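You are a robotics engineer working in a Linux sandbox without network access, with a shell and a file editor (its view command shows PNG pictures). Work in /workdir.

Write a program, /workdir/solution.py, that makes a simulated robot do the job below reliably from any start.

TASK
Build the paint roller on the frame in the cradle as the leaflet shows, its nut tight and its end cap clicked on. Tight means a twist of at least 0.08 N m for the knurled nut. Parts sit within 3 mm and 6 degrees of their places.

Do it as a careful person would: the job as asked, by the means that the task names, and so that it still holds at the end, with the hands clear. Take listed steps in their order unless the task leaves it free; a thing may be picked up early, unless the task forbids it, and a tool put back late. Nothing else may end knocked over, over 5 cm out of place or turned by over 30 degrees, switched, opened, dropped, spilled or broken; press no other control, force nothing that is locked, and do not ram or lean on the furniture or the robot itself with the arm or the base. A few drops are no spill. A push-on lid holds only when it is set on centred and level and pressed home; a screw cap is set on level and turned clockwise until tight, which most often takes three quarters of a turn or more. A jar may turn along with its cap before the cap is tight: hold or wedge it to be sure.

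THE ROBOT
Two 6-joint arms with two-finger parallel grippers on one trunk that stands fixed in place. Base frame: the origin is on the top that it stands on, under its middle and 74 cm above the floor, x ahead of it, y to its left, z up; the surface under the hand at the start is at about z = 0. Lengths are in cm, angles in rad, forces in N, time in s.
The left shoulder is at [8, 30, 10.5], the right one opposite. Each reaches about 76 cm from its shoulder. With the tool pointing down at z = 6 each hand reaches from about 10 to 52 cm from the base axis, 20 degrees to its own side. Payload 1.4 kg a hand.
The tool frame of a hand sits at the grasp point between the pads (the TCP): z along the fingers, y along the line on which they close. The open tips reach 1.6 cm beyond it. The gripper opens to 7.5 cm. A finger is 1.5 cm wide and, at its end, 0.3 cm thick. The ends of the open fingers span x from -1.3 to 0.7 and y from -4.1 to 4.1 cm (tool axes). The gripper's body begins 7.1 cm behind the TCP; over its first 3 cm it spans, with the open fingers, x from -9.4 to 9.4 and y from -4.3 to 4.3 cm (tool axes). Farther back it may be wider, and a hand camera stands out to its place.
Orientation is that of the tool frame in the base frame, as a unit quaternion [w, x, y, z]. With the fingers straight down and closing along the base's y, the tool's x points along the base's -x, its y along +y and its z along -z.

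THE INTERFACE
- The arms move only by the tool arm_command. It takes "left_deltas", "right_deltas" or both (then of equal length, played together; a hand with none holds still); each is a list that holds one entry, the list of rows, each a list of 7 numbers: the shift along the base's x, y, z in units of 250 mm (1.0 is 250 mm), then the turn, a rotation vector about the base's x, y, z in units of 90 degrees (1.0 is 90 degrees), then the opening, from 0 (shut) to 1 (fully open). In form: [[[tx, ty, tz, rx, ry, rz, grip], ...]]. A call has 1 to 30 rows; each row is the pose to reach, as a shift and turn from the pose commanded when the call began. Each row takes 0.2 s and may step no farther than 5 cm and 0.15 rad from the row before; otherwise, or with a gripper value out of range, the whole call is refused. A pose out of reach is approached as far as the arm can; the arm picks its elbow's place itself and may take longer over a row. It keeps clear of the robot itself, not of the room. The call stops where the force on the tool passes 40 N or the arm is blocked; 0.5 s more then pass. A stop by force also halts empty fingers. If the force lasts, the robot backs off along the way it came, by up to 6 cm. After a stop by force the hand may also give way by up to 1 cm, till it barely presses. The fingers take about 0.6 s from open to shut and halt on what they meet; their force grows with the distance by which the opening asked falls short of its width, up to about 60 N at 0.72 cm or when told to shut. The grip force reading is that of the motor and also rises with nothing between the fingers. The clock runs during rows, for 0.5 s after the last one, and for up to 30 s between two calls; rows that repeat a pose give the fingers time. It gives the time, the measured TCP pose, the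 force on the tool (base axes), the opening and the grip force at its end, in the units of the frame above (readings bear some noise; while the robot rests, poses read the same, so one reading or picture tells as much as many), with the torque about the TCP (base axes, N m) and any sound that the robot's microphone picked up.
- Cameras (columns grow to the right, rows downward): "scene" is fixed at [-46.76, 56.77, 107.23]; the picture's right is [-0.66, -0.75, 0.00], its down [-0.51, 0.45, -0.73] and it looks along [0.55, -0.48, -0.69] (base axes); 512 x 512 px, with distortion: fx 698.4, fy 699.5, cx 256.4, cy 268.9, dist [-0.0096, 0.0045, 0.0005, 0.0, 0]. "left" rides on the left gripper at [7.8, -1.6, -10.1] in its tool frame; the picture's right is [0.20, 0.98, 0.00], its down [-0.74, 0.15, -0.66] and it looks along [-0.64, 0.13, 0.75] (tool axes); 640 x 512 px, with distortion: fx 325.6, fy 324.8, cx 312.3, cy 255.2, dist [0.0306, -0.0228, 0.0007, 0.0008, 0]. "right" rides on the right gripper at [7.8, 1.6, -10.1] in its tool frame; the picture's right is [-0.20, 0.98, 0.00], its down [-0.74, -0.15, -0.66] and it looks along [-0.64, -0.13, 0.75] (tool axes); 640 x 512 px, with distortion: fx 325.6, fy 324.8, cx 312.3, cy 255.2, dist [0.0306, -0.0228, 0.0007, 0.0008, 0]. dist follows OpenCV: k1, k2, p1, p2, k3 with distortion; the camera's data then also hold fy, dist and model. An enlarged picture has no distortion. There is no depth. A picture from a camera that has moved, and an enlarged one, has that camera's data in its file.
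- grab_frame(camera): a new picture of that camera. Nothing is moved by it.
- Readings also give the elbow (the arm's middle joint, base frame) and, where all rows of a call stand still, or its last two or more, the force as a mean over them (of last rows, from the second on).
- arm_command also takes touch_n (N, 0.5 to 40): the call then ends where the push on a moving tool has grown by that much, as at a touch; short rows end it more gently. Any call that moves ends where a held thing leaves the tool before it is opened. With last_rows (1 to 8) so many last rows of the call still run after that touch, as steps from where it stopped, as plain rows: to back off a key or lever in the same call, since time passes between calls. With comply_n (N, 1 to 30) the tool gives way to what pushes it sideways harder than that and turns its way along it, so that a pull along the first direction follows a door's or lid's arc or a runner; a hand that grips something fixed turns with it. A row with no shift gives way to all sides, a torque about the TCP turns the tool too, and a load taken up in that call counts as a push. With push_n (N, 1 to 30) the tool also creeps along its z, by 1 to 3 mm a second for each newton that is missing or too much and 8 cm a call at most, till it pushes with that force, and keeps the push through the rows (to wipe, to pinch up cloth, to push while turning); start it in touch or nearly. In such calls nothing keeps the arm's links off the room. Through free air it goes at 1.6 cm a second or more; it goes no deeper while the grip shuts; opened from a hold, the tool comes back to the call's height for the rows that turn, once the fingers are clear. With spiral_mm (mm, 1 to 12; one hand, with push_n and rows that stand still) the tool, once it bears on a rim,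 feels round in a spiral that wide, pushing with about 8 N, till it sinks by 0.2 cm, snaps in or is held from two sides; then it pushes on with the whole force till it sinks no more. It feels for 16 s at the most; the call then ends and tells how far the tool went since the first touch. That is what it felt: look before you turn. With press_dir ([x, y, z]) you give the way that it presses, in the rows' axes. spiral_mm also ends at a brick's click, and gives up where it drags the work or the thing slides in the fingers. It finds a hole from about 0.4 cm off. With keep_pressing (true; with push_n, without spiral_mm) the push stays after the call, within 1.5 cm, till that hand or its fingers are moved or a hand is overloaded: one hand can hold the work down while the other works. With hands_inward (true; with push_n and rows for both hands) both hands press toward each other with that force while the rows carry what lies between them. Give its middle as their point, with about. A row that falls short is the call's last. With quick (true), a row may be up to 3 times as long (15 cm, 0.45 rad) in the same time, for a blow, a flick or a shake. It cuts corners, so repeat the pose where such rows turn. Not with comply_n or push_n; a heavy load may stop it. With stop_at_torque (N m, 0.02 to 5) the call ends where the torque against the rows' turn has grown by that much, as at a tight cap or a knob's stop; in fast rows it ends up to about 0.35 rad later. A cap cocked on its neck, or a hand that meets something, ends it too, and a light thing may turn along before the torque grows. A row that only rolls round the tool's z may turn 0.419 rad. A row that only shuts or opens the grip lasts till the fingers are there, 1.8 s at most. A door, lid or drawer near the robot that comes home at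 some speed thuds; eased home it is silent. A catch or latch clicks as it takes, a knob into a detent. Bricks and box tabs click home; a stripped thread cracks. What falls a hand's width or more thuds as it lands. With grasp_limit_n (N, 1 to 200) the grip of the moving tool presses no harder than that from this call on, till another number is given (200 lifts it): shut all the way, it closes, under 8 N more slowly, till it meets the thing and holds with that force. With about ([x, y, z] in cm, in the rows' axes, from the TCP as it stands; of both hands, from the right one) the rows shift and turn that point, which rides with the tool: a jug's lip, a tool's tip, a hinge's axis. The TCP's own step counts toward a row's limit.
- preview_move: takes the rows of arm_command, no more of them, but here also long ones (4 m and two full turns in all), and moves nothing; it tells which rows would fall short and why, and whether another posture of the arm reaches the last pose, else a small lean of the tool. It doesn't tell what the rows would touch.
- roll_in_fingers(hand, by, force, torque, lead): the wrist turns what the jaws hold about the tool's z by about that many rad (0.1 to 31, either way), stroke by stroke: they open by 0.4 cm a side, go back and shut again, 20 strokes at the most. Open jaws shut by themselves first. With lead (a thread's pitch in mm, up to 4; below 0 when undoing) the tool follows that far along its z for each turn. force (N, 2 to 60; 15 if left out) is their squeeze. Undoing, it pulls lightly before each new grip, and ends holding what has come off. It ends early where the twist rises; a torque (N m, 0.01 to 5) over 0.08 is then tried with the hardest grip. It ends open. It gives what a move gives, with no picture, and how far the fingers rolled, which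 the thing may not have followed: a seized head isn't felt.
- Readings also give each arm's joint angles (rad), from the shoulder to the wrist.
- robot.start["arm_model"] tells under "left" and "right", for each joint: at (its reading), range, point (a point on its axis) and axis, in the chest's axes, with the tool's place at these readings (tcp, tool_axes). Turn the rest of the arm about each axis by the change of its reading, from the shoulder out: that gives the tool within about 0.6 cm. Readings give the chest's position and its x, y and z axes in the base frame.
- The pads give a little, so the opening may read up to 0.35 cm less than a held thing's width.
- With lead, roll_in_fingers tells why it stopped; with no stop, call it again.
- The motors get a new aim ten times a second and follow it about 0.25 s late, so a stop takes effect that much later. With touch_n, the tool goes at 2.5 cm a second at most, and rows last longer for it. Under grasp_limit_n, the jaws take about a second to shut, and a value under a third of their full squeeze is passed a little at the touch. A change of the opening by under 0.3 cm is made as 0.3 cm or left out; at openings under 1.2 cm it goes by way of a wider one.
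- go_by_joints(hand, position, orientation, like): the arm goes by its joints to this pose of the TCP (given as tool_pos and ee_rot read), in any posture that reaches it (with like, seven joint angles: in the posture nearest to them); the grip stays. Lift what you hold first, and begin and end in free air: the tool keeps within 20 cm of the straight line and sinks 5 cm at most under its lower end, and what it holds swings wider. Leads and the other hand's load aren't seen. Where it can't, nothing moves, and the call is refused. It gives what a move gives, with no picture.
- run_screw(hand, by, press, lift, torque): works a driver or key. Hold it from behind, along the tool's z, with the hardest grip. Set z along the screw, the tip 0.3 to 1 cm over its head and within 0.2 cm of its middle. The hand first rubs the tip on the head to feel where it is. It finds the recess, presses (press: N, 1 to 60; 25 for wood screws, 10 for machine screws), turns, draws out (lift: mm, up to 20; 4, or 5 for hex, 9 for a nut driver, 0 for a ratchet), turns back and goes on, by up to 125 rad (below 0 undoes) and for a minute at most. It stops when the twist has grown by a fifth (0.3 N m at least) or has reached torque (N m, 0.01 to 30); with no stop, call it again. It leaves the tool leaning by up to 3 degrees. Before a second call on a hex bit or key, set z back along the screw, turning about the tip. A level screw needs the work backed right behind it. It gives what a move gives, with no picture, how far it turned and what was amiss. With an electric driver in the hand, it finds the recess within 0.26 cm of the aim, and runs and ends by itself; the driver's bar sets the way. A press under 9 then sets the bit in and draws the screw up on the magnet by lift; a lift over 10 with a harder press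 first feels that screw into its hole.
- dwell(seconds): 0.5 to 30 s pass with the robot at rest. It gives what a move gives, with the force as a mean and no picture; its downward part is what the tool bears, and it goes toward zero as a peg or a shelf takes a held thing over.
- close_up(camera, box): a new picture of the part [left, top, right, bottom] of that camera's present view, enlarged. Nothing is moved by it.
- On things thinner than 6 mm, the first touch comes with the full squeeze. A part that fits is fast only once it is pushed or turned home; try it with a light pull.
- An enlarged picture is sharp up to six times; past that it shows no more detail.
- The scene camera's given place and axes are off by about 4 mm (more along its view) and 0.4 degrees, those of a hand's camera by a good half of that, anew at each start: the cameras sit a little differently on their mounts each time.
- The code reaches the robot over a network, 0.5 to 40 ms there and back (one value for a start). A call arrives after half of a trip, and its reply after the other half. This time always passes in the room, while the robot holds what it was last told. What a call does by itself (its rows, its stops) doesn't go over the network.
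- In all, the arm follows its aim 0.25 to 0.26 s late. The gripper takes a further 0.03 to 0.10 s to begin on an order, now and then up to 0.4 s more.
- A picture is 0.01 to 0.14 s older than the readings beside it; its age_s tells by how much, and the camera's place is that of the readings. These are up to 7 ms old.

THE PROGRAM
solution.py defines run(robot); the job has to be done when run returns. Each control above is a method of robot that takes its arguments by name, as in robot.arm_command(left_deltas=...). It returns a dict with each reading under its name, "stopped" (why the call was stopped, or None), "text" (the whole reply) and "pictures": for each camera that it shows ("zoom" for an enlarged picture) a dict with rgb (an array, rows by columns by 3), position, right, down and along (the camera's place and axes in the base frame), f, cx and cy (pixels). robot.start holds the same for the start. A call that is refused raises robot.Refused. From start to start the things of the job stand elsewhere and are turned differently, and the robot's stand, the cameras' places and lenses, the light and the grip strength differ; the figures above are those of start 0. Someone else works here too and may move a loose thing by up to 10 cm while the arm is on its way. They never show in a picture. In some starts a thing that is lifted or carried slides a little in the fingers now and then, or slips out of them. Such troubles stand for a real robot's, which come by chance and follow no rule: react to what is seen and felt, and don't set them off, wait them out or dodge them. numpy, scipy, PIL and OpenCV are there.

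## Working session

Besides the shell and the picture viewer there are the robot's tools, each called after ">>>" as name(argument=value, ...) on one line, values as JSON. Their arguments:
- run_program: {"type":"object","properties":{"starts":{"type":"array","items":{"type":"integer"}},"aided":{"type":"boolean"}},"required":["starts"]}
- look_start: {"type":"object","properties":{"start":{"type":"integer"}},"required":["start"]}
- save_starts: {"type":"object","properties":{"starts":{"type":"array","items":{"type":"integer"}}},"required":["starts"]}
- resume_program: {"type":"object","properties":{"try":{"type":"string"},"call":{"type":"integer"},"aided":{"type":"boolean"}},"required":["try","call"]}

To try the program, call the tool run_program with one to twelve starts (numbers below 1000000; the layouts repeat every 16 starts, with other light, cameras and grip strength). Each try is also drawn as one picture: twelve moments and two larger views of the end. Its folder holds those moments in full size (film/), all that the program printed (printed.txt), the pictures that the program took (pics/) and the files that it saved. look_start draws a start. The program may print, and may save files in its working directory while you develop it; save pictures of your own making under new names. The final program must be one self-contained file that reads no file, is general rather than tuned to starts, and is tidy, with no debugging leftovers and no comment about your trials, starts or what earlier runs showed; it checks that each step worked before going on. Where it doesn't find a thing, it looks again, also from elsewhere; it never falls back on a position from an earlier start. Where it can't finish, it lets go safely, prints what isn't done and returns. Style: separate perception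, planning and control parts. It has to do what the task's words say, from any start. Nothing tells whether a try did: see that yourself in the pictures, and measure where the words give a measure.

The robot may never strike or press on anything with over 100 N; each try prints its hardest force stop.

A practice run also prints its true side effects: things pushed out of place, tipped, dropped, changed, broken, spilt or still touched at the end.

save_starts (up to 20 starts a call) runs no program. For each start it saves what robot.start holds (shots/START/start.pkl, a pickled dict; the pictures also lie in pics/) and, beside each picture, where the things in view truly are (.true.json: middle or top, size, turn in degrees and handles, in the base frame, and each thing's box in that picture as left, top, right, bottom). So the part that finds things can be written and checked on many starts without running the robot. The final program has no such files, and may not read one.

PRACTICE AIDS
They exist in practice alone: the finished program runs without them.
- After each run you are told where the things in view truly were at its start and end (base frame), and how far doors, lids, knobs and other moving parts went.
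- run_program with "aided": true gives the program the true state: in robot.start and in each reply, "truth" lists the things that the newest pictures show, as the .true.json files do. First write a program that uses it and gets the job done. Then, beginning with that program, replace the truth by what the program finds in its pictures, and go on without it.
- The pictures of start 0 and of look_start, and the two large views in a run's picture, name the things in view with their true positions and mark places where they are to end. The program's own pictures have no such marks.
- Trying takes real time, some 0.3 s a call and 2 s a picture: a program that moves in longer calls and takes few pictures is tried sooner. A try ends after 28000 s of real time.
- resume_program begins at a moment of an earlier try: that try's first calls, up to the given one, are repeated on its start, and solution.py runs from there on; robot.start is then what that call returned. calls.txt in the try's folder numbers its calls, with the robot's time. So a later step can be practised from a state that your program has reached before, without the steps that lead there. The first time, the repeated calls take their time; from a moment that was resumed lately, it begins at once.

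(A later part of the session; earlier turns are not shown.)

```bash
cd /workdir; cat dev/p0_geometry.py dev/p1_kin.py dev/p2_vision.py
```

```text
import math

import cv2
import numpy as np
from scipy.spatial import ConvexHull
from scipy.spatial.transform import Rotation

# ======================================================================================
# Geometry.  Lengths are in cm, angles in rad, poses are 4 x 4 matrices.
# ======================================================================================

DEG = math.pi / 180
EX, EY, EZ = np.eye(3)


def pose(position=(0, 0, 0), rotation=None):
    matrix = np.eye(4)
    matrix[:3, 3] = position
    if rotation is not None:
        matrix[:3, :3] = rotation
    return matrix


def raised(height):
    return pose(height * EZ)


def turn(vector):
    return cv2.Rodrigues(np.asarray(vector, float))[0]


def turn_vector(rotation):
    return Rotation.from_matrix(rotation).as_rotvec()


def turn_onto(a, b):
    """The shortest rotation that takes direction a to direction b."""
    axis = np.cross(a, b)
    return turn(unit(axis) * math.atan2(np.linalg.norm(axis), np.dot(a, b)))


def twist(x):
    """The pose of six numbers: a shift and a rotation vector."""
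    return pose(x[:3], turn(x[3:]))


def untwist(matrix):
    return np.r_[matrix[:3, 3], turn_vector(matrix[:3, :3])]


def inverse(matrix):
    return pose(-matrix[:3, :3].T @ matrix[:3, 3], matrix[:3, :3].T)


def carry(matrix, points):
    return np.asarray(points, float) @ matrix[:3, :3].T + matrix[:3, 3]


def carry_twists(matrix, twists):
    """Twists, as columns, given anew in the frame in which theirs has this pose."""
    turns = matrix[:3, :3] @ twists[3:]
    return np.vstack([matrix[:3, :3] @ twists[:3] + np.cross(matrix[:3, 3], turns.T).T, turns])


def unit(vectors):
    vectors = np.asarray(vectors, float)
    return vectors / np.maximum(np.linalg.norm(vectors, axis=-1, keepdims=True), 1e-12)


def angle_between(a, b):
    return math.atan2(np.linalg.norm(np.cross(a, b)), np.dot(a, b))


def ring(radius, height, count):
    a = (np.arange(count) + 0.5) * 2 * math.pi / count
    return np.c_[radius * np.cos(a), radius * np.sin(a), np.full(count, float(height))]


class Hull:
    """A convex solid."""

    def __init__(self, corners):
        self.corners = np.asarray(corners, float)
        planes = ConvexHull(self.corners).equations
        _, distinct = np.unique(planes.round(5), axis=0, return_index=True)
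        self.normals, self.offsets = planes[distinct, :3], planes[distinct, 3]

    def clearance(self, points):
        """About how far outside the points lie; below zero inside."""
        return (points @ self.normals.T + self.offsets).max(-1)

    def hides(self, eye, points, margin):
        """Which sight lines from the eye pass through the solid, grown by the margin."""
        start = self.normals @ eye + self.offsets - margin
        rate = (points - eye) @ self.normals.T
        crossing = -start / np.where(np.abs(rate) < 1e-9, 1e-9, rate)
        enter = np.where(rate < 0, crossing, 0).max(1)
        leave = np.where(rate >= 0, crossing, 1).min(1)
        return np.maximum(enter, 0) < np.minimum(leave, 1)


class Shape:
    """A rigid thing as the edges that a camera sees of it and the solids that hide them."""

    def __init__(self):
        self.solids, self.lines, self.circles, self.cones = [], [], [], []

    def box(self, xs, ys, zs):
        self.solids.append(Hull([[x, y, z] for x in xs for y in ys for z in zs]))
        self.lines += [((xs[0], y, z), (xs[1], y, z)) for y in ys for z in zs]
        self.lines += [((x, ys[0], z), (x, ys[1], z)) for x in xs for z in zs]
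        self.lines += [((x, y, zs[0]), (x, y, zs[1])) for x in xs for y in ys]
        return self

    def solid(self, corners, lines=()):
        """A convex body; lines lists the pairs of its corners that edges join."""
        self.solids.append(Hull(corners))
        self.lines += [(corners[a], corners[b]) for a, b in lines]
        return self

    def lathe(self, profile, origin=(0, 0, 0), axis=EZ, rims=None):
        """A convex body of revolution from (radius, height) pairs; rims picks its sharp ones."""
        frame = pose(origin, turn_onto(EZ, unit(axis)))
        self.solids.append(Hull(carry(frame, np.vstack([ring(r, h, 24) for r, h in profile]))))
        self.cones += [(frame, a, b) for a, b in zip(profile, profile[1:])]
        self.circles += [(frame, *profile[i]) for i in (range(len(profile)) if rims is None else rims)]
        return self

    def circle(self, radius, height):
        self.circles.append((np.eye(4), radius, height))
        return self

    def limbs(self, eye):
        """The straight outlines of the round bodies, as seen from the eye."""
        for frame, (r0, h0), (r1, h1) in self.cones:
            x, y, z = carry(inverse(frame), eye)
            cosine = (r0 + (r1 - r0) * (z - h0) / (h1 - h0)) / max(math.hypot(x, y), 1e-6)
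            if abs(cosine) < 1:
                for side in (-1, 1):
                    a = math.atan2(y, x) + side * math.acos(cosine)
                    yield carry(frame, [[r * math.cos(a), r * math.sin(a), h] for r, h in ((r0, h0), (r1, h1))])

    def edges(self, eye, step):
        """Points on the visible edges, about one step apart, and the edges' directions there."""
        points, tangents = [], []
        for a, b in self.lines + list(self.limbs(eye)):
            span = np.subtract(b, a)
            count = round(np.linalg.norm(span) / step)
            if count:
                points.append(a + np.outer((np.arange(count) + 0.5) / count, span))
                tangents.append(np.tile(unit(span), (count, 1)))
        for frame, radius, height in self.circles:
            around = ring(radius, height, max(10, int(2 * math.pi * radius / step)))
            points.append(carry(frame, around))
            tangents.append(unit(np.cross(EZ, around)) @ frame[:3, :3].T)
        points, tangents = np.vstack(points), np.vstack(tangents)
        seen = ~self.hides(eye, points, -0.008)
        return points[seen], tangents[seen]

    def hides(self, eye, points, margin):
        hidden = np.zeros(len(points), bool)
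        for solid in self.solids:
            hidden |= solid.hides(eye, points, margin)
        return hidden


class Chain:
    """An arm's joints, from the model that the robot gives."""

    def __init__(self, model, chest):
        self.real = [i for i, axis in enumerate(model["axis"]) if np.linalg.norm(axis) > 0.5]
        self.axes = unit(np.array(model["axis"])[self.real]) @ chest[:3, :3].T
        self.points = carry(chest, np.array(model["point"])[self.real])
        self.home = np.array(model["at"])[self.real]
        self.limits = np.array(model["range"])[self.real]
        self.tool = chest @ pose(model["tcp"], Rotation.from_matrix(np.transpose(model["tool_axes"])).as_matrix())
        self.foot = self.points[0, :2]

    def forward(self, angles):
        """The tool's pose, and each joint's axis and a point on it."""
        moved, axes, points = np.eye(4), [], []
        for axis, point, angle in zip(self.axes, self.points, angles - self.home):
            axes.append(moved[:3, :3] @ axis)
            points.append(carry(moved, point))
            rotation = turn(axis * angle)
            moved = moved @ pose(point - rotation @ point, rotation)
        return moved @ self.tool, np.array(axes), np.array(points)

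    def jacobian(self, angles):
        """The tool's pose, and its twist in its own axes per radian of each joint."""
        tool, axes, points = self.forward(angles)
        return tool, np.c_[np.cross(axes, tool[:3, 3] - points) @ tool[:3, :3], axes @ tool[:3, :3]].T

    def solve(self, target, near=None):
        """The joint angles for a tool pose, whatever the limits; None if it is too far."""
        if near is None:
            near = self.home.copy()
            bearing = self.bearing(target[:3, 3])
            near[0] += bearing * self.axes[0, 2]
            heading = math.atan2(-target[0, 1], target[1, 1])
            near[5] += math.remainder(heading - bearing, 2 * math.pi) * self.axes[5, 2]
        angles = np.array(near, float)
        for _ in range(20):
            tool, jacobian = self.jacobian(angles)
            miss = untwist(inverse(tool) @ target)
            if np.abs(miss).max() < 1e-4:
                return angles
            step = np.linalg.lstsq(jacobian, miss, rcond=None)[0]
            angles += step / max(1.0, np.abs(step).max() / 0.5)
        return None

    def margin(self, angles):
        """How far the joint nearest to its limit is from it."""
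        if angles is None:
            return -math.pi
        return min((angles - self.limits[:, 0]).min(), (self.limits[:, 1] - angles).min())

    def limited(self, angles, margin=0.01):
        return np.clip(angles, self.limits[:, 0] + margin, self.limits[:, 1] - margin)

    def bearing(self, point):
        return math.atan2(point[1] - self.foot[1], point[0] - self.foot[0])


# ======================================================================================
# Perception: pictures and the fitting of shapes to them
# ======================================================================================

class View:
    """One picture with its lens.

    camera is its pose, and doubt holds twists of that of one standard deviation each.
    """

    ORIENTATIONS = 8

    def __init__(self, picture):
        self.rgb = np.asarray(picture["rgb"], np.float32)
        self.size = np.array(self.rgb.shape[1::-1])
        axes = np.array([picture["right"], picture["down"], picture["along"]], float).T
        self.camera = pose(picture["position"], Rotation.from_matrix(axes).as_matrix())
        self.focal = np.array([picture["f"], picture.get("fy", picture["f"])], float)
        self.centre = np.array([picture["cx"], picture["cy"]], float)
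        self.distortion = np.asarray(picture.get("dist", np.zeros(5)), float)
        self.smooth = cv2.GaussianBlur(self.rgb, (0, 0), 0.7)
        self.doubt = np.diag([0.5, 0.5, 1.0, 0.5 * DEG, 0.5 * DEG, 0.5 * DEG])
        self.covers = []
        self._edge_maps = {}

    def pixels(self, points):
        """Where points, given in the camera's frame, show."""
        flat = points[..., :2] / np.maximum(points[..., 2:], 0.1)
        return self._distorted(flat) * self.focal + self.centre

    def sample(self, image, points):
        """The image's values at points of the base frame, and which of these are in the picture."""
        seen = carry(inverse(self.camera), points)
        pixels = self.pixels(seen)
        column, row = np.moveaxis(np.clip(np.round(pixels), 0, self.size - 1).astype(int), -1, 0)
        return image[row, column], self.shows(pixels) & (seen[..., 2] > 2)

    def uncovered(self, points, covers, margin):
        """Which points of the base frame neither the view's own covers nor the given ones hide."""
        free = np.ones(len(points), bool)
        for shape, placed in [*((shape, self.camera @ placed) for shape, placed in self.covers), *covers]:
            back = inverse(placed)
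            free &= ~shape.hides(carry(back, self.camera[:3, 3]), carry(back, points), margin)
        return free

    def _distorted(self, flat):
        k1, k2, p1, p2, _ = self.distortion
        x, y = flat[..., 0], flat[..., 1]
        r2 = np.minimum(x * x + y * y, 2.0)
        gain = 1 + k1 * r2 + k2 * r2 * r2
        return np.stack([x * gain + 2 * p1 * x * y + p2 * (r2 + 2 * x * x),
                         y * gain + 2 * p2 * x * y + p1 * (r2 + 2 * y * y)], -1)

    def shows(self, pixels, margin=0):
        return ((pixels >= margin) & (pixels <= self.size - 1 - margin)).all(-1)

    def box_around(self, point, width):
        """The square of pixels that spans so many cm around a point in the camera's frame."""
        side = np.clip(round(width * self.focal[0] / max(point[2], 1)), 64, self.size.min())
        corner = np.clip(np.round(self.pixels(point) - side / 2), 0, self.size - side)
        return [*corner, *(corner + side)]

    def read(self, image, pixels):
        """The image's values at a two-dimensional array of pixels."""
        pixels = np.asarray(pixels, np.float32)
        return cv2.remap(image, pixels[..., 0], pixels[..., 1], cv2.INTER_LINEAR, borderMode=cv2.BORDER_REPLICATE)

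    def edge_map(self, blur):
        """Per direction, how near each pixel is to an edge that runs across that direction."""
        if blur not in self._edge_maps:
            dx, dy = (cv2.Sobel(self.smooth, cv2.CV_32F, *order) / 8 for order in ((1, 0), (0, 1)))
            xx, yy, xy = (dx * dx).sum(2), (dy * dy).sum(2), (dx * dy).sum(2)
            strength = np.sqrt(np.hypot(xx - yy, 2 * xy))
            strength = strength / (cv2.GaussianBlur(strength, (0, 0), 3) + 3 * np.median(strength) + 1)
            direction = np.arctan2(2 * xy, xx - yy)
            layers = []
            for k in range(self.ORIENTATIONS):
                agreement = np.maximum(np.cos(direction - 2 * math.pi * k / self.ORIENTATIONS), 0) ** 3
                layer = np.minimum(strength, 1) * agreement
                layer = cv2.dilate(layer, cv2.getStructuringElement(cv2.MORPH_ELLIPSE, (int(blur) // 2 * 2 + 1,) * 2))
                layers.append(cv2.GaussianBlur(layer, (0, 0), blur / 2))
            self._edge_maps[blur] = np.stack(layers)
        return self._edge_maps[blur]

    def nearest_edges(self, pixels, normals, reach):
        """Along each normal, the distance to the likeliest edge and that edge's contrast."""
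        spacing = 0.5 if reach < 8 else 1.0
        along = np.arange(-reach - 1.5, reach + 1.51, spacing)
        line = pixels[:, None] + along[None, :, None] * normals[:, None]
        sideways = normals[:, None, ::-1] * [1, -1]
        profile = sum(self.read(self.smooth, line + k * sideways) for k in (-1.5, 0, 1.5)) / 3
        lag = int(1 / spacing)
        slope = np.linalg.norm(profile[:, 2 * lag:] - profile[:, :-2 * lag], axis=2) / 2
        along = along[lag:-lag]
        before, here, after = slope[:, :-2], slope[:, 1:-1], slope[:, 2:]
        merit = np.sqrt(here) * np.exp(-(along[1:-1] / reach) ** 2) * ((here >= before) & (here > after))
        rows, best = np.arange(len(pixels)), merit.argmax(1)
        before, here, after = before[rows, best], here[rows, best], after[rows, best]
        fraction = np.clip((after - before) / np.maximum(2 * (2 * here - before - after), 1e-6), -0.5, 0.5)
        return along[1:-1][best] + fraction * spacing, here * (merit[rows, best] > 0)


class Outline:
    """The edges of a shape that one view shows of it, for a pose of the shape in its camera's frame.

    covers lists (shape, pose in the camera's frame) of things that may stand in front.
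    """

    def __init__(self, view, shape, placed, covers=(), spacing=5):
        self.view = view
        eye = inverse(placed)[:3, 3]
        step = spacing * max(np.linalg.norm(eye), 8) / view.focal[0]
        points, tangents = shape.edges(eye, step)
        seen = carry(placed, points)
        keep = (seen[:, 2] > 2) & view.shows(view.pixels(seen), 3)
        keep &= np.linalg.norm(np.cross(unit(points - eye), tangents), axis=1) > 0.25
        for cover, cover_placed in [*view.covers, *covers]:
            back = inverse(cover_placed)
            keep &= ~cover.hides(back[:3, 3], carry(back, seen), 0.08)
        self.points, self.tangents = points[keep], tangents[keep]

    def drawn(self, placed):
        """The points' pixels and the edges' normals in the picture."""
        pixels = self.view.pixels(carry(placed, self.points))
        ahead = self.view.pixels(carry(placed, self.points + 0.02 * self.tangents))
        return pixels, unit(ahead - pixels)[:, ::-1] * [1, -1]

    def equations(self, placed, reach):
        """Edge misses in pixels, their change with a twist of the shape, and their weights."""
        pixels, normals = self.drawn(placed)
        miss, contrast = self.view.nearest_edges(pixels, normals, reach)
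        x, y, z = carry(placed, self.points).T
        across = np.c_[normals, -(normals[:, 0] * x + normals[:, 1] * y) / z] * (self.view.focal[0] / z)[:, None]
        across = across @ placed[:3, :3]
        return miss, np.c_[across, np.cross(self.points, across)], np.clip((contrast - 1) / 4, 0, 1)

    def support(self, placed, tolerance):
        """The share of the points that lie on an edge of the picture."""
        if len(self.points) == 0:
            return 0.0
        miss, _, weight = self.equations(placed, 3 * tolerance)
        return float(np.mean((np.abs(miss) < tolerance) * np.minimum(2 * weight, 1)))


def refine(view, shape, guess, spread, reaches, covers=(), start=None):
    """Draws a shape's pose onto the edges of a picture.

    guess is the expected pose in the camera's frame; the columns of spread are twists of the
    shape of one standard deviation each.  Returns the pose and the support that it finds.
    """
    placed = guess if start is None else start
    to_sigmas = np.linalg.pinv(spread)
    for reach in reaches:
        outline = Outline(view, shape, placed, covers)
        if len(outline.points) < 8:
            return placed, 0.0
        for _ in range(2):
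            miss, jacobian, weight = outline.equations(placed, reach)
            jacobian = jacobian @ spread
            gone = to_sigmas @ untwist(inverse(guess) @ placed)
            change = np.zeros(len(gone))
            for scale in (reach / 2, reach / 3, reach / 4):
                trust = weight / (1 + ((miss - jacobian @ change) / scale) ** 2) ** 2 / scale ** 2 / 4
                normal = jacobian.T @ (jacobian * trust[:, None]) + np.eye(len(gone))
                change = np.linalg.solve(normal, jacobian.T @ (trust * miss) - gone)
            placed = placed @ twist(spread @ change)
    return placed, outline.support(placed, max(1.0, reaches[-1] / 2.5))


def search(view, shape, guess, spread, blurs, covers=(), patches=(), keep=3):
    """The few poses near the guess that best match a picture's edges, found by sampling.

    patches lists (points of the shape, image) whose values are added to the match.
    """
    outline = Outline(view, shape, guess, covers, spacing=10)
    if len(outline.points) < 8:
        return [guess]
    normals = outline.drawn(guess)[1]
    layer = np.round(np.arctan2(normals[:, 1], normals[:, 0]) / math.pi * view.ORIENTATIONS).astype(int) % view.ORIENTATIONS
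    random = np.random.default_rng(0)

    def lookup(samples, points):
        twists = samples @ spread.T
        turned = Rotation.from_rotvec(twists[:, 3:]).as_matrix()
        moved = points @ (guess[:3, :3] @ turned).transpose(0, 2, 1) + carry(guess, twists[:, :3])[:, None]
        pixels = np.clip(np.round(view.pixels(moved)), 0, view.size - 1).astype(int)
        return pixels[..., 1], pixels[..., 0]

    def merit(samples, blur):
        value = view.edge_map(blur)[(layer, *lookup(samples, outline.points))].mean(1)
        for points, image in patches:
            value += image[lookup(samples, points)].mean(1)
        return value - 0.002 * (samples ** 2).sum(1)

    samples = random.normal(size=(3000, spread.shape[1])) * 1.2
    for blur in blurs:
        best = samples[np.argsort(-merit(samples, blur))[:40]]
        parents = best[random.integers(len(best), size=(3, 800))]
        samples = np.vstack([best, parents[0] + random.uniform(0.05, 0.6, (800, 1)) * (parents[1] - parents[2])])
    return [guess @ twist(spread @ x) for x in samples[np.argsort(-merit(samples, blurs[-1]))[:keep * 8:8]]]


def fit(view, shape, expected, spread, covers=(), patches=()):
    """A shape's pose in the base frame, found near the expected one, and its support in the picture."""
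    to_camera = inverse(view.camera)
    guess, covers = to_camera @ expected, [(cover, to_camera @ placed) for cover, placed in covers]
    outline = Outline(view, shape, guess, covers, spacing=10)
    if len(outline.points) < 8:
        return expected, 0.0
    pixels = outline.drawn(guess)[0]
    doubt = math.sqrt(sum(((outline.drawn(guess @ twist(x))[0] - pixels) ** 2).mean() for x in spread.T))
    blurs = [blur for blur in (20, 12, 12, 8, 8, 5, 5) if blur < max(doubt, 6)] + [3]
    reaches = (8, 6, 4, 3.5) if view.focal[0] > 900 else (6, 4, 3, 2.5)
    fits = [refine(view, shape, guess, spread, reaches, covers, start)
            for start in search(view, shape, guess, spread, blurs, covers, patches)]
    placed, support = max(fits, key=lambda found: found[1])
    return view.camera @ placed, support


def spread_about(frame, shift, angle):
    """Twists of one standard deviation along and about the axes of a frame, given in the shape's."""
    axes, origin = frame[:3, :3].T, frame[:3, 3]
    shifts = [np.r_[s * axis, 0, 0, 0] for s, axis in zip(np.broadcast_to(shift, 3), axes) if s]
    turns = [a * np.r_[np.cross(origin, axis), axis] for a, axis in zip(np.broadcast_to(angle, 3), axes) if a]
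    return np.array(shifts + turns).T
```

```bash
cd /workdir; cat dev/p3_models.py dev/p4_bench.py
```

```text
# ======================================================================================
# Perception: what the hand, the cradle and the parts look like
# ======================================================================================

FULL_OPENING = 7.5
SPINDLE_TIP = 16.4
SHOULDER = 4.0
HANDLE = np.array([[x, y, 9.5] for x in np.arange(12.0, 22.0) for y in (-0.8, 0.8)])


def cradle_shape():
    """The cradle: the origin is on the table under the spindle, x along the frame's handle."""
    shape = Shape().box((-3.0, 24.1), (-2.98, 2.98), (0, 1.19))
    for side in (-1, 1):
        ys = (side * 0.345, side * 1.58)
        shape.box((-1.21, 3.6), ys, (1.19, 2.98))
        shape.box((3.6, 7.77), ys, (1.19, 6.99))
        shape.box((7.77, 19.53), ys, (1.19, 2.98))
        shape.box((19.53, 21.5), (side * 1.355, side * 2.18), (8.155, 9.86))
    shape.box((19.53, 21.5), (-2.18, 2.18), (1.19, 8.155))
    return shape.box((23.09, 24.08), (-2.175, 2.175), (1.19, 9.87))


def frame_shape():
    """The frame's handle and its wire, in the cradle's axes."""
    shape = Shape().lathe([(0.79, 10.81), (1.3, 12.2), (1.3, 21.99), (0.9, 22.96)], (0, 0, 9.486), EX, rims=[0, 3])
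    shape.lathe([(0.3, 7.49), (0.3, 10.81)], (0, 0, 9.486), EX, rims=[])
    return shape.lathe([(0.3, 0), (0.3, 7.67)], (4.56, 0, 2.4), (2.93, 0, 7.086), rims=[])


def hand_shape(opening):
    """The gripper in its tool frame; only the fingers' edges are drawn."""
    shape = Shape()
    tip = [(0.68, 0.012, 1.57), (-0.52, 0.012, 1.57), (0.68, 0.29, 1.57), (-0.52, 0.29, 1.57)]
    waist = [(-2.894, 0.078, -1.137), (0.68, 0.775, -1.137), (0.68, 0.078, -1.137), (-2.894, 0.5, -1.137)]
    knee = [(-4.5, 0.1, -2.7), (0.68, 1.425, -2.7), (0.68, 0.1, -2.7), (-4.5, 0.9, -2.7)]
    root = [(-9.4, 0.2, -5.2), (0.68, 2.466, -5.2), (0.68, 0.2, -5.2), (-9.4, 1.5, -5.2)]
    for side in (-1, 1):
        for corners, lines in ((tip + waist, [(0, 1), (0, 2), (1, 4), (2, 5)]), (waist + knee, [(1, 5)]),
                               (knee + root, [(1, 5)])):
            shape.solid((np.array(corners) + [0, opening / 2, 0]) * [1, side, 1], lines)
        shape.solid([[x, side * (opening / 2 + y), z] for x in (-9.4, 0.7) for y in (0.2, 3) for z in (-8.7, -5.2)])
    shape.solid([[x, y, z] for x in (-9.5, 0.7) for y in (-4.5, 4.5) for z in (-8.7, -6.3)])
    return shape


def wrist_solids(camera):
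    """What lies behind the palm: the motor, the wrist, and the camera with its stalk."""
    cube = np.array([[x, y, z] for x in (-1, 1) for y in (-1, 1) for z in (-1, 1)], float)
    back = camera[:3, 3] - camera[:3, 2]
    motor = np.vstack([ring(3.2, -8.7, 8), ring(4.5, -22, 8)]) - 4.3 * EX
    return [Hull(motor), Hull(back + 1.6 * cube @ camera[:3, :3].T), Hull(np.vstack([back + cube, cube + [-2, 0, -13]]))]


def disc(radius, bottom, top, lower_chamfer, upper_chamfer):
    """The profile of a cylinder with chamfered rims, as (radius, height) pairs."""
    profile = [(radius - lower_chamfer, bottom), (radius, bottom + lower_chamfer),
               (radius, top - upper_chamfer), (radius - upper_chamfer, top)]
    return list(dict.fromkeys(profile))


class Kind:
    """A sort of part, made of round bodies; the origin is under its middle.

    fingertips is how high above that the fingers end, and width what they then close on.
    """

    def __init__(self, name, colour, bodies, openings, fingertips, width):
        self.name, self.colour, self.fingertips, self.width = name, colour, fingertips, width
        self.radius, self.height = np.vstack(bodies).max(0)
        self.hull = Hull(np.vstack([ring(r, h, 10) for r, h in np.vstack(bodies)]))
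        self.shape = Shape()
        for profile in bodies:
            self.shape.lathe(profile)
        for radius in openings:
            self.shape.circle(radius, self.height)


COLLAR = Kind("collar", "black", [disc(0.9, 0, 0.9, 0.08, 0.08)], [0.415], 0.15, 1.8)
FLANGED_HUB = Kind("flanged hub", "white", [disc(2.4, 0, 0.4, 0.08, 0.08), disc(1.85, 0.4, 1.8, 0, 0.15)], [0.415], 0.6, 3.7)
CAGE = Kind("cage", "green", [disc(1.8, 0, 0.25, 0.08, 0), disc(1.765, 0.25, 4.55, 0, 0), disc(1.8, 4.55, 4.8, 0, 0.08)], [0.415], 1.8, 3.6)
PLAIN_HUB = Kind("plain hub", "white", [disc(1.85, 0, 1.4, 0.1, 0.2)], [0.415], 0.2, 3.7)
NUT = Kind("nut", "yellow", [disc(1.235, 0, 1.1, 0.08, 0.08)], [0.43], 0.15, 2.5)
SLEEVE = Kind("sleeve", "yellow", [disc(2.8, 0, 10.2, 0.45, 0.45)], [2.0, 2.11], 4.2, 5.6)
CAP = Kind("end cap", "black", [disc(2.3, 0, 0.8, 0.08, 0.1), [(2.215, 1.05), (1.6, 1.2)]], [], 0.15, 4.6)
CRADLE = cradle_shape()
FRAME = frame_shape()
SPINDLE = Shape().lathe([(0.292, 14.0), (0.292, SPINDLE_TIP - 0.1), (0.2, SPINDLE_TIP)], rims=[0, 2])
SPINDLE.lathe([(0.302, SHOULDER), (0.302, 14.0)], rims=[])


# ======================================================================================
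# Perception: finding the cradle and the parts on the table
# ======================================================================================

def table_grid(step, xs=(4, 56), ys=(-37, 37)):
    return np.stack(np.meshgrid(np.arange(*xs, step), np.arange(*ys, step), 0.0), -1).reshape(-1, 3)


def colour_masks(view):
    """Which pixels have which colour, judged against the table's."""
    points = table_grid(1.5, (10, 46), (-28, 28))
    colours, shown = view.sample(view.smooth, points)
    shown &= view.uncovered(points, [], 0.2)
    woody = shown & (colours[:, 0] > 1.25 * colours[:, 2] + 4) & (colours[:, 0] > colours[:, 1])
    table = np.median(colours[woody] if woody.any() else colours, axis=0)
    red, light, blue = np.log((view.smooth + 8) / (table + 8)).transpose(2, 0, 1)
    warm, cool = red - light, blue - light
    grey = cool - 0.1 * light
    return {"table": (np.abs(grey) < 0.1) & (np.abs(warm) < 0.07) & (light > -0.8),
            "black": (light < -0.55) & ((grey > 0.1) | (light < -1.1)) & (warm > -0.35) & (warm < 0.1),
            "white": (light > -0.55) & (grey > 0.11) & (warm > -0.35),
            "green": (warm < -0.4) & (cool < 0.25),
            "yellow": (cool < -0.22) & (warm < -0.33 * cool) & (warm > -0.25)}


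def silhouette_match(view, masks, kind, feet):
    """How well a part's colour fills its outline at each place and ends there, on bare table; 1 at best."""
    around = np.linspace(-0.5, 0.5, 7) * math.pi
    near, far = np.c_[np.cos(around), np.sin(around), 0 * around], np.c_[-np.cos(around), np.sin(around), 0 * around]
    top = kind.height * EZ
    inside = np.vstack([(kind.radius - 0.25) * near + 0.05 * top + 0.1 * EZ, (kind.width / 2 - 0.3) * near + top / 2,
                        (kind.width / 2 - 0.3) * np.vstack([near, far[1:-1]]) + 0.96 * top])
    outside = (kind.radius + 0.35) * np.vstack([near, near[[0, -1]], far]) + np.repeat([0, 0.5, 1], [7, 2, 7])[:, None] * top
    toward = unit((view.camera[:3, 3] - feet) * [1, 1, 0])
    axes = np.stack([toward, np.cross(EZ, toward), np.broadcast_to(EZ, toward.shape)], 1)

    def share(mask, points):
        return np.logical_and(*view.sample(mask, feet[:, None] + points @ axes)).mean(1)

    colour, bare = masks[kind.colour], share(masks["table"], (kind.radius + 1) * near)
    return share(colour, inside) - 2 * (1 - share(~colour, outside)) - np.maximum(0.5 - bare, 0)


class Part:
    def __init__(self, kind, foot):
        self.kind, self.foot = kind, foot


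class Bench:
    """What is known of the table: the cradle, the spindle with the parts on it, and the loose parts."""

    def __init__(self):
        self.cradle = self.spindle = None
        self.stack, self.loose = [], []

    @property
    def covers(self):
        return [(FRAME, self.cradle), *((kind.shape, self.spindle @ raised(height)) for kind, height in self.stack)]

    def find_cradle(self, view):
        """Looks for the green handle all over the table, then for the cradle's edges around it."""
        green = colour_masks(view)["green"]
        places = table_grid(1.0, (15, 60))
        places = places[np.logical_and(*view.sample(green, places + HANDLE[0, 2] * EZ))]
        middle, guesses = HANDLE.mean(0) * [1, 1, 0], []
        beside = np.vstack([(HANDLE - middle) * [1, 3, 1], (HANDLE[[0, 1, -2, -1]] - middle) * [1.8, 1, 1]])
        for heading in np.arange(-180, 180, 6) * DEG if len(places) else []:
            axes = turn(heading * EZ)
            on, off = (view.sample(green, places[:, None] + points @ axes.T)[0].mean(1) for points in (HANDLE - middle, beside))
            guesses.append(((on - off).max(), pose(places[(on - off).argmax()] - axes @ middle, axes)))
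        fits = []
        for _, guess in sorted(guesses, key=lambda guess: -guess[0])[:6]:
            spread = np.c_[spread_about(pose(middle), (0.7, 0.7, 0), (0, 0, 3 * DEG)), self._doubt(view, guess)]
            fits.append(fit(view, CRADLE, guess, spread, [(FRAME, guess)], [(HANDLE, self._patch(green))]))
        placed, support = max(fits, key=lambda found: found[1], default=(None, 0.0))
        if support > 0.55:
            self.cradle = self.spindle = pose(placed[:3, 3] * [1, 1, 0], turn(math.atan2(placed[1, 0], placed[0, 0]) * EZ))
        return support

    def register(self, view, covers=()):
        """Corrects a view's camera by the cradle in it; tells whether that worked."""
        patches = [(HANDLE, self._patch(colour_masks(view)["green"]))]
        placed, support = fit(view, CRADLE, self.cradle, self._doubt(view, self.cradle), [*self.covers, *covers], patches)
        if support > 0.55:
            view.camera = self.cradle @ inverse(placed) @ view.camera
        return support > 0.55

    @staticmethod
    def _doubt(view, placed):
        return carry_twists(inverse(placed) @ view.camera, view.doubt)

    @staticmethod
    def _patch(mask):
        return 0.15 * cv2.GaussianBlur(mask.astype(np.float32), (0, 0), 2)

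    def find_parts(self, views, kinds):
        """Brings the loose parts up to date; kinds lists one entry for each that there should be."""
        masks = [colour_masks(view) for view in views]
        found = [(merit, Part(kind, foot)) for kind in dict.fromkeys(kinds) for merit, foot in self._places(views, masks, kind)]
        wanted, self.loose = list(kinds), []
        for merit, part in sorted(found, key=lambda entry: -entry[0]):
            gaps = [np.linalg.norm(part.foot - other.foot) - other.kind.radius for other in self.loose]
            if part.kind in wanted and min(gaps, default=math.inf) > part.kind.radius - 0.5:
                wanted.remove(part.kind)
                self.loose.append(part); part.merit = merit
        return wanted

    def _places(self, views, masks, kind):
        """Where a part of this kind may stand: what speaks for it in the views, less what speaks against."""
        feet, covers = table_grid(0.3), [(CRADLE, self.cradle), *self.covers]
        middles, merit = feet + kind.height / 2 * EZ, np.zeros(len(feet))
        for view, mask in zip(views, masks):
            rim = unit((view.camera[:3, 3] - feet) * [1, 1, 0]) * (kind.width / 2 - 0.35)
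            cells = np.flatnonzero(np.logical_and(*view.sample(mask[kind.colour], middles + rim)))
            match = silhouette_match(view, mask, kind, feet[cells])
            cells, match = cells[match > 0.4], match[match > 0.4]
            merit[cells] += (match - 0.4) / 0.6 * view.uncovered(middles[cells], covers, 0.1)
        places = []
        while merit.max() > 0.25 and len(places) < 6:
            close = np.linalg.norm(feet - feet[merit.argmax()], axis=1) < 1.5
            places.append([merit.max(), np.average(feet[close], 0, merit[close] ** 2)])
            merit[close] = 0
        for known in (part.foot for part in self.loose if part.kind is kind):
            same = [place for place in places if np.linalg.norm(place[1] - known) < 1.5] or [[0.0, known]]
            places = [place for place in places if place is not same[0]] + [[same[0][0] + 0.8, same[0][1]]]
        for place in places:
            around = place[1] + np.vstack([ring(r, kind.height / 2, 10) for r in (0.3, kind.radius, kind.radius + 0.7)])
            for view, mask in zip(views, masks):
                place[0] -= 2 * (np.logical_and(*view.sample(mask["table"], around)).mean() > 0.95)
        return [place for place in places if place[0] > 0.3]
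```

```bash
cd /workdir; cat dev/p5_control.py dev/p6_planning.py
```

```text
# ======================================================================================
# Control: the arms and their cameras
# ======================================================================================

class Link:
    """The robot's calls and its latest readings."""

    def __init__(self, robot):
        self.robot, self.reading = robot, dict(robot.start)

    def call(self, name, **arguments):
        reply = getattr(self.robot, name)(**arguments)
        self.reading.update(reply)
        return reply

    def picture(self, camera, box=None):
        if box is None:
            return View(self.call("grab_frame", camera=camera)["pictures"][camera])
        return View(self.call("close_up", camera=camera, box=[int(edge) for edge in box])["pictures"]["zoom"])


class PoseErrors:
    """Learns how an arm's true tool pose differs from the one that it reads.

    The causes are offsets of the joints, their sag under load, and the place of the arm's foot.
    """

    SIGMAS = np.r_[np.array([1.5, 0.7, 0.7, 2, 2, 2]) * DEG, np.full(3, 0.9 * DEG), 1.2, 1.2, 0.6]
    NOISE = np.r_[np.full(3, 0.1), np.full(3, 0.3 * DEG)]

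    def __init__(self, chain):
        self.chain = chain
        self.mean, self.covariance = np.zeros(len(self.SIGMAS)), np.diag(self.SIGMAS ** 2)
        self.rest, self.rest_angles = np.zeros(6), chain.home

    def _effects(self, angles):
        tool, jacobian = self.chain.jacobian(angles)
        _, axes, points = self.chain.forward(angles)
        hand = carry(tool, (-4, 0, -11))
        sag = [jacobian[:, j] * -np.cross(axes[j], hand - points[j])[2] / arm for j, arm in ((1, 35), (2, 25), (3, 10))]
        return np.c_[jacobian, np.transpose(sag), np.vstack([tool[:3, :3].T, np.zeros((3, 3))])]

    def error(self, angles):
        nearness = math.exp(-((angles - self.rest_angles) ** 2).sum())
        return twist(self._effects(angles) @ self.mean + nearness * self.rest)

    def spread(self, angles):
        """Twists of the tool of one standard deviation each."""
        effects = self._effects(angles)
        return np.linalg.cholesky(effects @ self.covariance @ effects.T + np.diag((2 * self.NOISE) ** 2))

    def learn(self, angles, error):
        effects, seen = self._effects(angles), untwist(error)
        if np.abs(angles - self.rest_angles).max() > 0.08:
            gain = self.covariance @ effects.T @ np.linalg.inv(
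                effects @ self.covariance @ effects.T + np.diag(self.NOISE ** 2))
            self.mean = self.mean + gain @ (seen - effects @ self.mean)
            self.covariance = self.covariance - gain @ effects @ self.covariance
            self.rest_angles = angles
        self.rest = seen - effects @ self.mean


class Arm:
    """One arm.  Its poses are the true ones, as far as they are known."""

    STICKING = np.array([0.1, 0.2, 0.25, 0.45, 0.4, 0.4]) * DEG
    RUN_UP = np.array([0.8, 0.7, 0.0, 0.0, 1.2, 1.2]) * DEG

    def __init__(self, link, side):
        self.link, self.side = link, side
        start = link.reading
        self.chain = Chain(start["arm_model"][side], pose(start["chest position"], np.transpose(start["chest axes"])))
        self.errors = PoseErrors(self.chain)
        self.lens = View(start["pictures"][side])
        self.mount = inverse(self.read) @ self.lens.camera
        self.grip = 1.0
        self.wound = np.zeros(6)

    def _reading(self, name):
        return np.array(self.link.reading[f"{self.side}_{name}"], float)

    @property
    def read(self):
        return pose(self._reading("tool_pos"), Rotation.from_quat(np.roll(self._reading("ee_rot"), -1)).as_matrix())

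    @property
    def angles(self):
        coarse = self._reading("joint angles")[self.chain.real]
        fine = self.chain.solve(self.read, coarse)
        return coarse if fine is None else fine

    @property
    def tool(self):
        return self.read @ self.errors.error(self.angles)

    @property
    def camera(self):
        return self.tool @ self.mount

    @property
    def opening(self):
        return float(self._reading("width"))

    @property
    def force(self):
        return self._reading("ft_force")

    def tool_at(self, angles):
        return self.chain.forward(angles)[0] @ self.errors.error(angles)

    def angles_for(self, target, near=None):
        """The joint readings that put the tool at the target; None if it is too far."""
        angles = self.chain.solve(target, near)
        for _ in range(3):
            if angles is not None:
                angles = self.chain.solve(target @ inverse(self.errors.error(angles)), angles)
        return angles

    def line(self, target, step=1.5):
        """The joint angles along the straight way to a target, eased at both ends."""
        start, path = self.tool, [self.angles]
        shift, rotation = target[:3, 3] - start[:3, 3], turn_vector(target[:3, :3] @ start[:3, :3].T)
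        for share in eased(max(np.linalg.norm(shift) / step, np.linalg.norm(rotation) / 0.06)):
            angles = self.angles_for(pose(start[:3, 3] + share * shift, turn(share * rotation) @ start[:3, :3]), path[-1])
            path.append(path[-1] if angles is None else self.chain.limited(angles))
        return path[1:]

    def follow(self, path, **options):
        """Moves through joint angles, one a row, leading each joint by what it would stick."""
        for first in range(0, len(path), 30):
            start = self.angles
            origin, before, wound, rows = self.chain.forward(start)[0], start, self.wound, []
            for angles in path[first:first + 30]:
                moving = np.abs(angles - before) > 0.04 * DEG
                wound = np.where(moving, np.sign(angles - before) * self.STICKING, wound)
                before = np.where(moving, angles, before)
                rows.append(self._row(origin, self.chain.forward(angles + wound - self.wound)[0]))
            reply = self.link.call("arm_command", **{f"{self.side}_deltas": [rows]}, **options)
            self.wound = wound
            if reply["stopped"]:
                return reply["stopped"]
        return None

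    def _row(self, origin, aim):
        rotation = turn_vector(aim[:3, :3] @ origin[:3, :3].T)
        return [*map(float, (aim[:3, 3] - origin[:3, 3]) / 25), *map(float, rotation / (90 * DEG)), self.grip]

    def move(self, target, step=1.5, **options):
        return self.follow(self.line(target, step), **options)

    def lower_to(self, target, beyond=0.0, **options):
        """Comes down on a target with a run-up that every joint makes the same way each time.

        That leaves their friction and play as before, so a miss seen at one try is gone at the next.
        """
        start = self.angles
        heights = np.r_[1.5, 1.1, 0.75, np.linspace(0.5, -beyond, 3 + round(beyond / 0.22))]
        path = [self.angles_for(pose(height * EZ) @ target, start) for height in heights]
        way = np.sign(path[-1] - path[0]) * [0, 1, 1, 1, 0, 0] + [1, 0, 0, 0, 1, 1]
        for row, share in enumerate((1.0, 0.6, 0.25)):
            path[row] = path[row] - share * way * self.RUN_UP
        rise = [start + share * (path[0] - start) for share in eased(max(2, np.abs(path[0] - start).max() / 0.04))]
        return self.follow(rise + path + path[-1:], **options)

    def settle(self, target, tolerance, tries=4):
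        """Corrects until the tool rests within the tolerance of the target."""
        for _ in range(tries):
            miss = untwist(inverse(target) @ self.tool)
            if max(np.linalg.norm(miss[:3]), 8 * np.linalg.norm(miss[3:])) < tolerance:
                return True
            self.move(target)
        return False

    def set_opening(self, opening, **options):
        self.grip = float(np.clip(opening / FULL_OPENING, 0, 1))
        self.link.call("arm_command", **{f"{self.side}_deltas": [[[0.0] * 6 + [self.grip]] * 3]}, **options)

    def look(self, centre=None, width=None):
        """A picture of the hand's camera: all of it, or so many cm around a point, enlarged."""
        box = None if centre is None else self.lens.box_around(carry(inverse(self.camera), centre), width)
        return self.own(self.link.picture(self.side, box))

    def own(self, view):
        view.camera = self.camera
        view.doubt = carry_twists(inverse(self.mount), self.errors.spread(self.angles))
        view.covers = [(hand_shape(self.opening), inverse(self.mount))]
        return view


def eased(steps):
    """Shares of a way that start and end slowly, for about that many even steps."""
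    share = np.linspace(0, 1, math.ceil(1.2 * steps + 0.01) + 1)[1:]
    return share - 0.6 * np.sin(2 * math.pi * share) / (2 * math.pi)


# ======================================================================================
# Planning: grasps and ways that keep clear of everything
# ======================================================================================

def tool_axes(heading, tilt):
    """The fingers point down, leaning by the tilt toward the heading."""
    return turn(heading * EZ) @ turn(-tilt * EY) @ np.diag([-1.0, 1.0, -1.0])


def grasp_pose(kind, foot, heading, tilt):
    """The tool's pose that has an upright part between the pads, their lowest corner at its height."""
    axes = tool_axes(heading, tilt)
    outward = np.array([math.cos(heading), math.sin(heading), 0])
    corner = foot + kind.fingertips * EZ - (0.45 if kind.height < 2 else 0.2) * outward
    return pose(corner - axes @ [0.68, 0, 1.57], axes)


def cylinder_points(radius, bottom, top, step=0.8):
    count = max(6, round(2 * math.pi * radius / step))
    sides = [ring(radius, z, count) for z in np.linspace(bottom, top, math.ceil((top - bottom) / step) + 1)]
    return np.vstack(sides + [ring(radius / 2, top, count // 2)])


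class Space:
    """The room that one hand, with what it holds, has among the things around it."""

    def __init__(self, arm, points, opening, load=None):
        self.arm, self.points = arm, points
        self.solids = hand_shape(opening).solids + wrist_solids(arm.mount) + ([load] if load else [])
        self.corners = np.vstack([solid.corners for solid in self.solids])

    def clearance(self, tool, table=True):
        near = carry(inverse(tool), self.points)
        least = min(4.0, carry(tool, self.corners)[:, 2].min()) if table else 4.0
        for solid in self.solids:
            inside = ((near > solid.corners.min(0) - least) & (near < solid.corners.max(0) + least)).all(1)
            if inside.any():
                least = min(least, solid.clearance(near[inside]).min())
        return least

    def along(self, path):
        return min(self.clearance(self.arm.tool_at(angles)) for angles in path)

    def route(self, goal):
        """Joint angles from where the arm is to the goal, over what lies between; None if there is no way."""
        start = self.arm.angles
        wanted = min(2.0, 0.8 * self.along([start, goal]))
        for height in (0, 14, 18, 22, 26, 30):
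            stops = [start, self._raised(start, height), self._raised(goal, height), goal]
            path = self._through(stops)
            if self.along(path) >= wanted:
                return path
        return None

    def _raised(self, angles, height):
        tool = self.arm.tool_at(angles)
        raised = self.arm.angles_for(pose([*tool[:2, 3], max(tool[2, 3], height)], tool[:3, :3]), angles)
        return angles if raised is None or tool[2, 3] >= height else self.arm.chain.limited(raised, 3 * DEG)

    def _through(self, stops):
        path = []
        for a, b in zip(stops, stops[1:]):
            if np.abs(b - a).max() > 1e-3:
                tools = [self.arm.tool_at(a + share * (b - a)) for share in np.linspace(0, 1, 7)]
                moves = np.array([untwist(inverse(p) @ q) for p, q in zip(tools, tools[1:])])
                steps = 6 * max(np.linalg.norm(moves[:, :3], axis=1).max() / 2.5, np.linalg.norm(moves[:, 3:], axis=1).max() / 0.085)
                path += [a + share * (b - a) for share in eased(steps)]
        return path or [stops[-1]]
```

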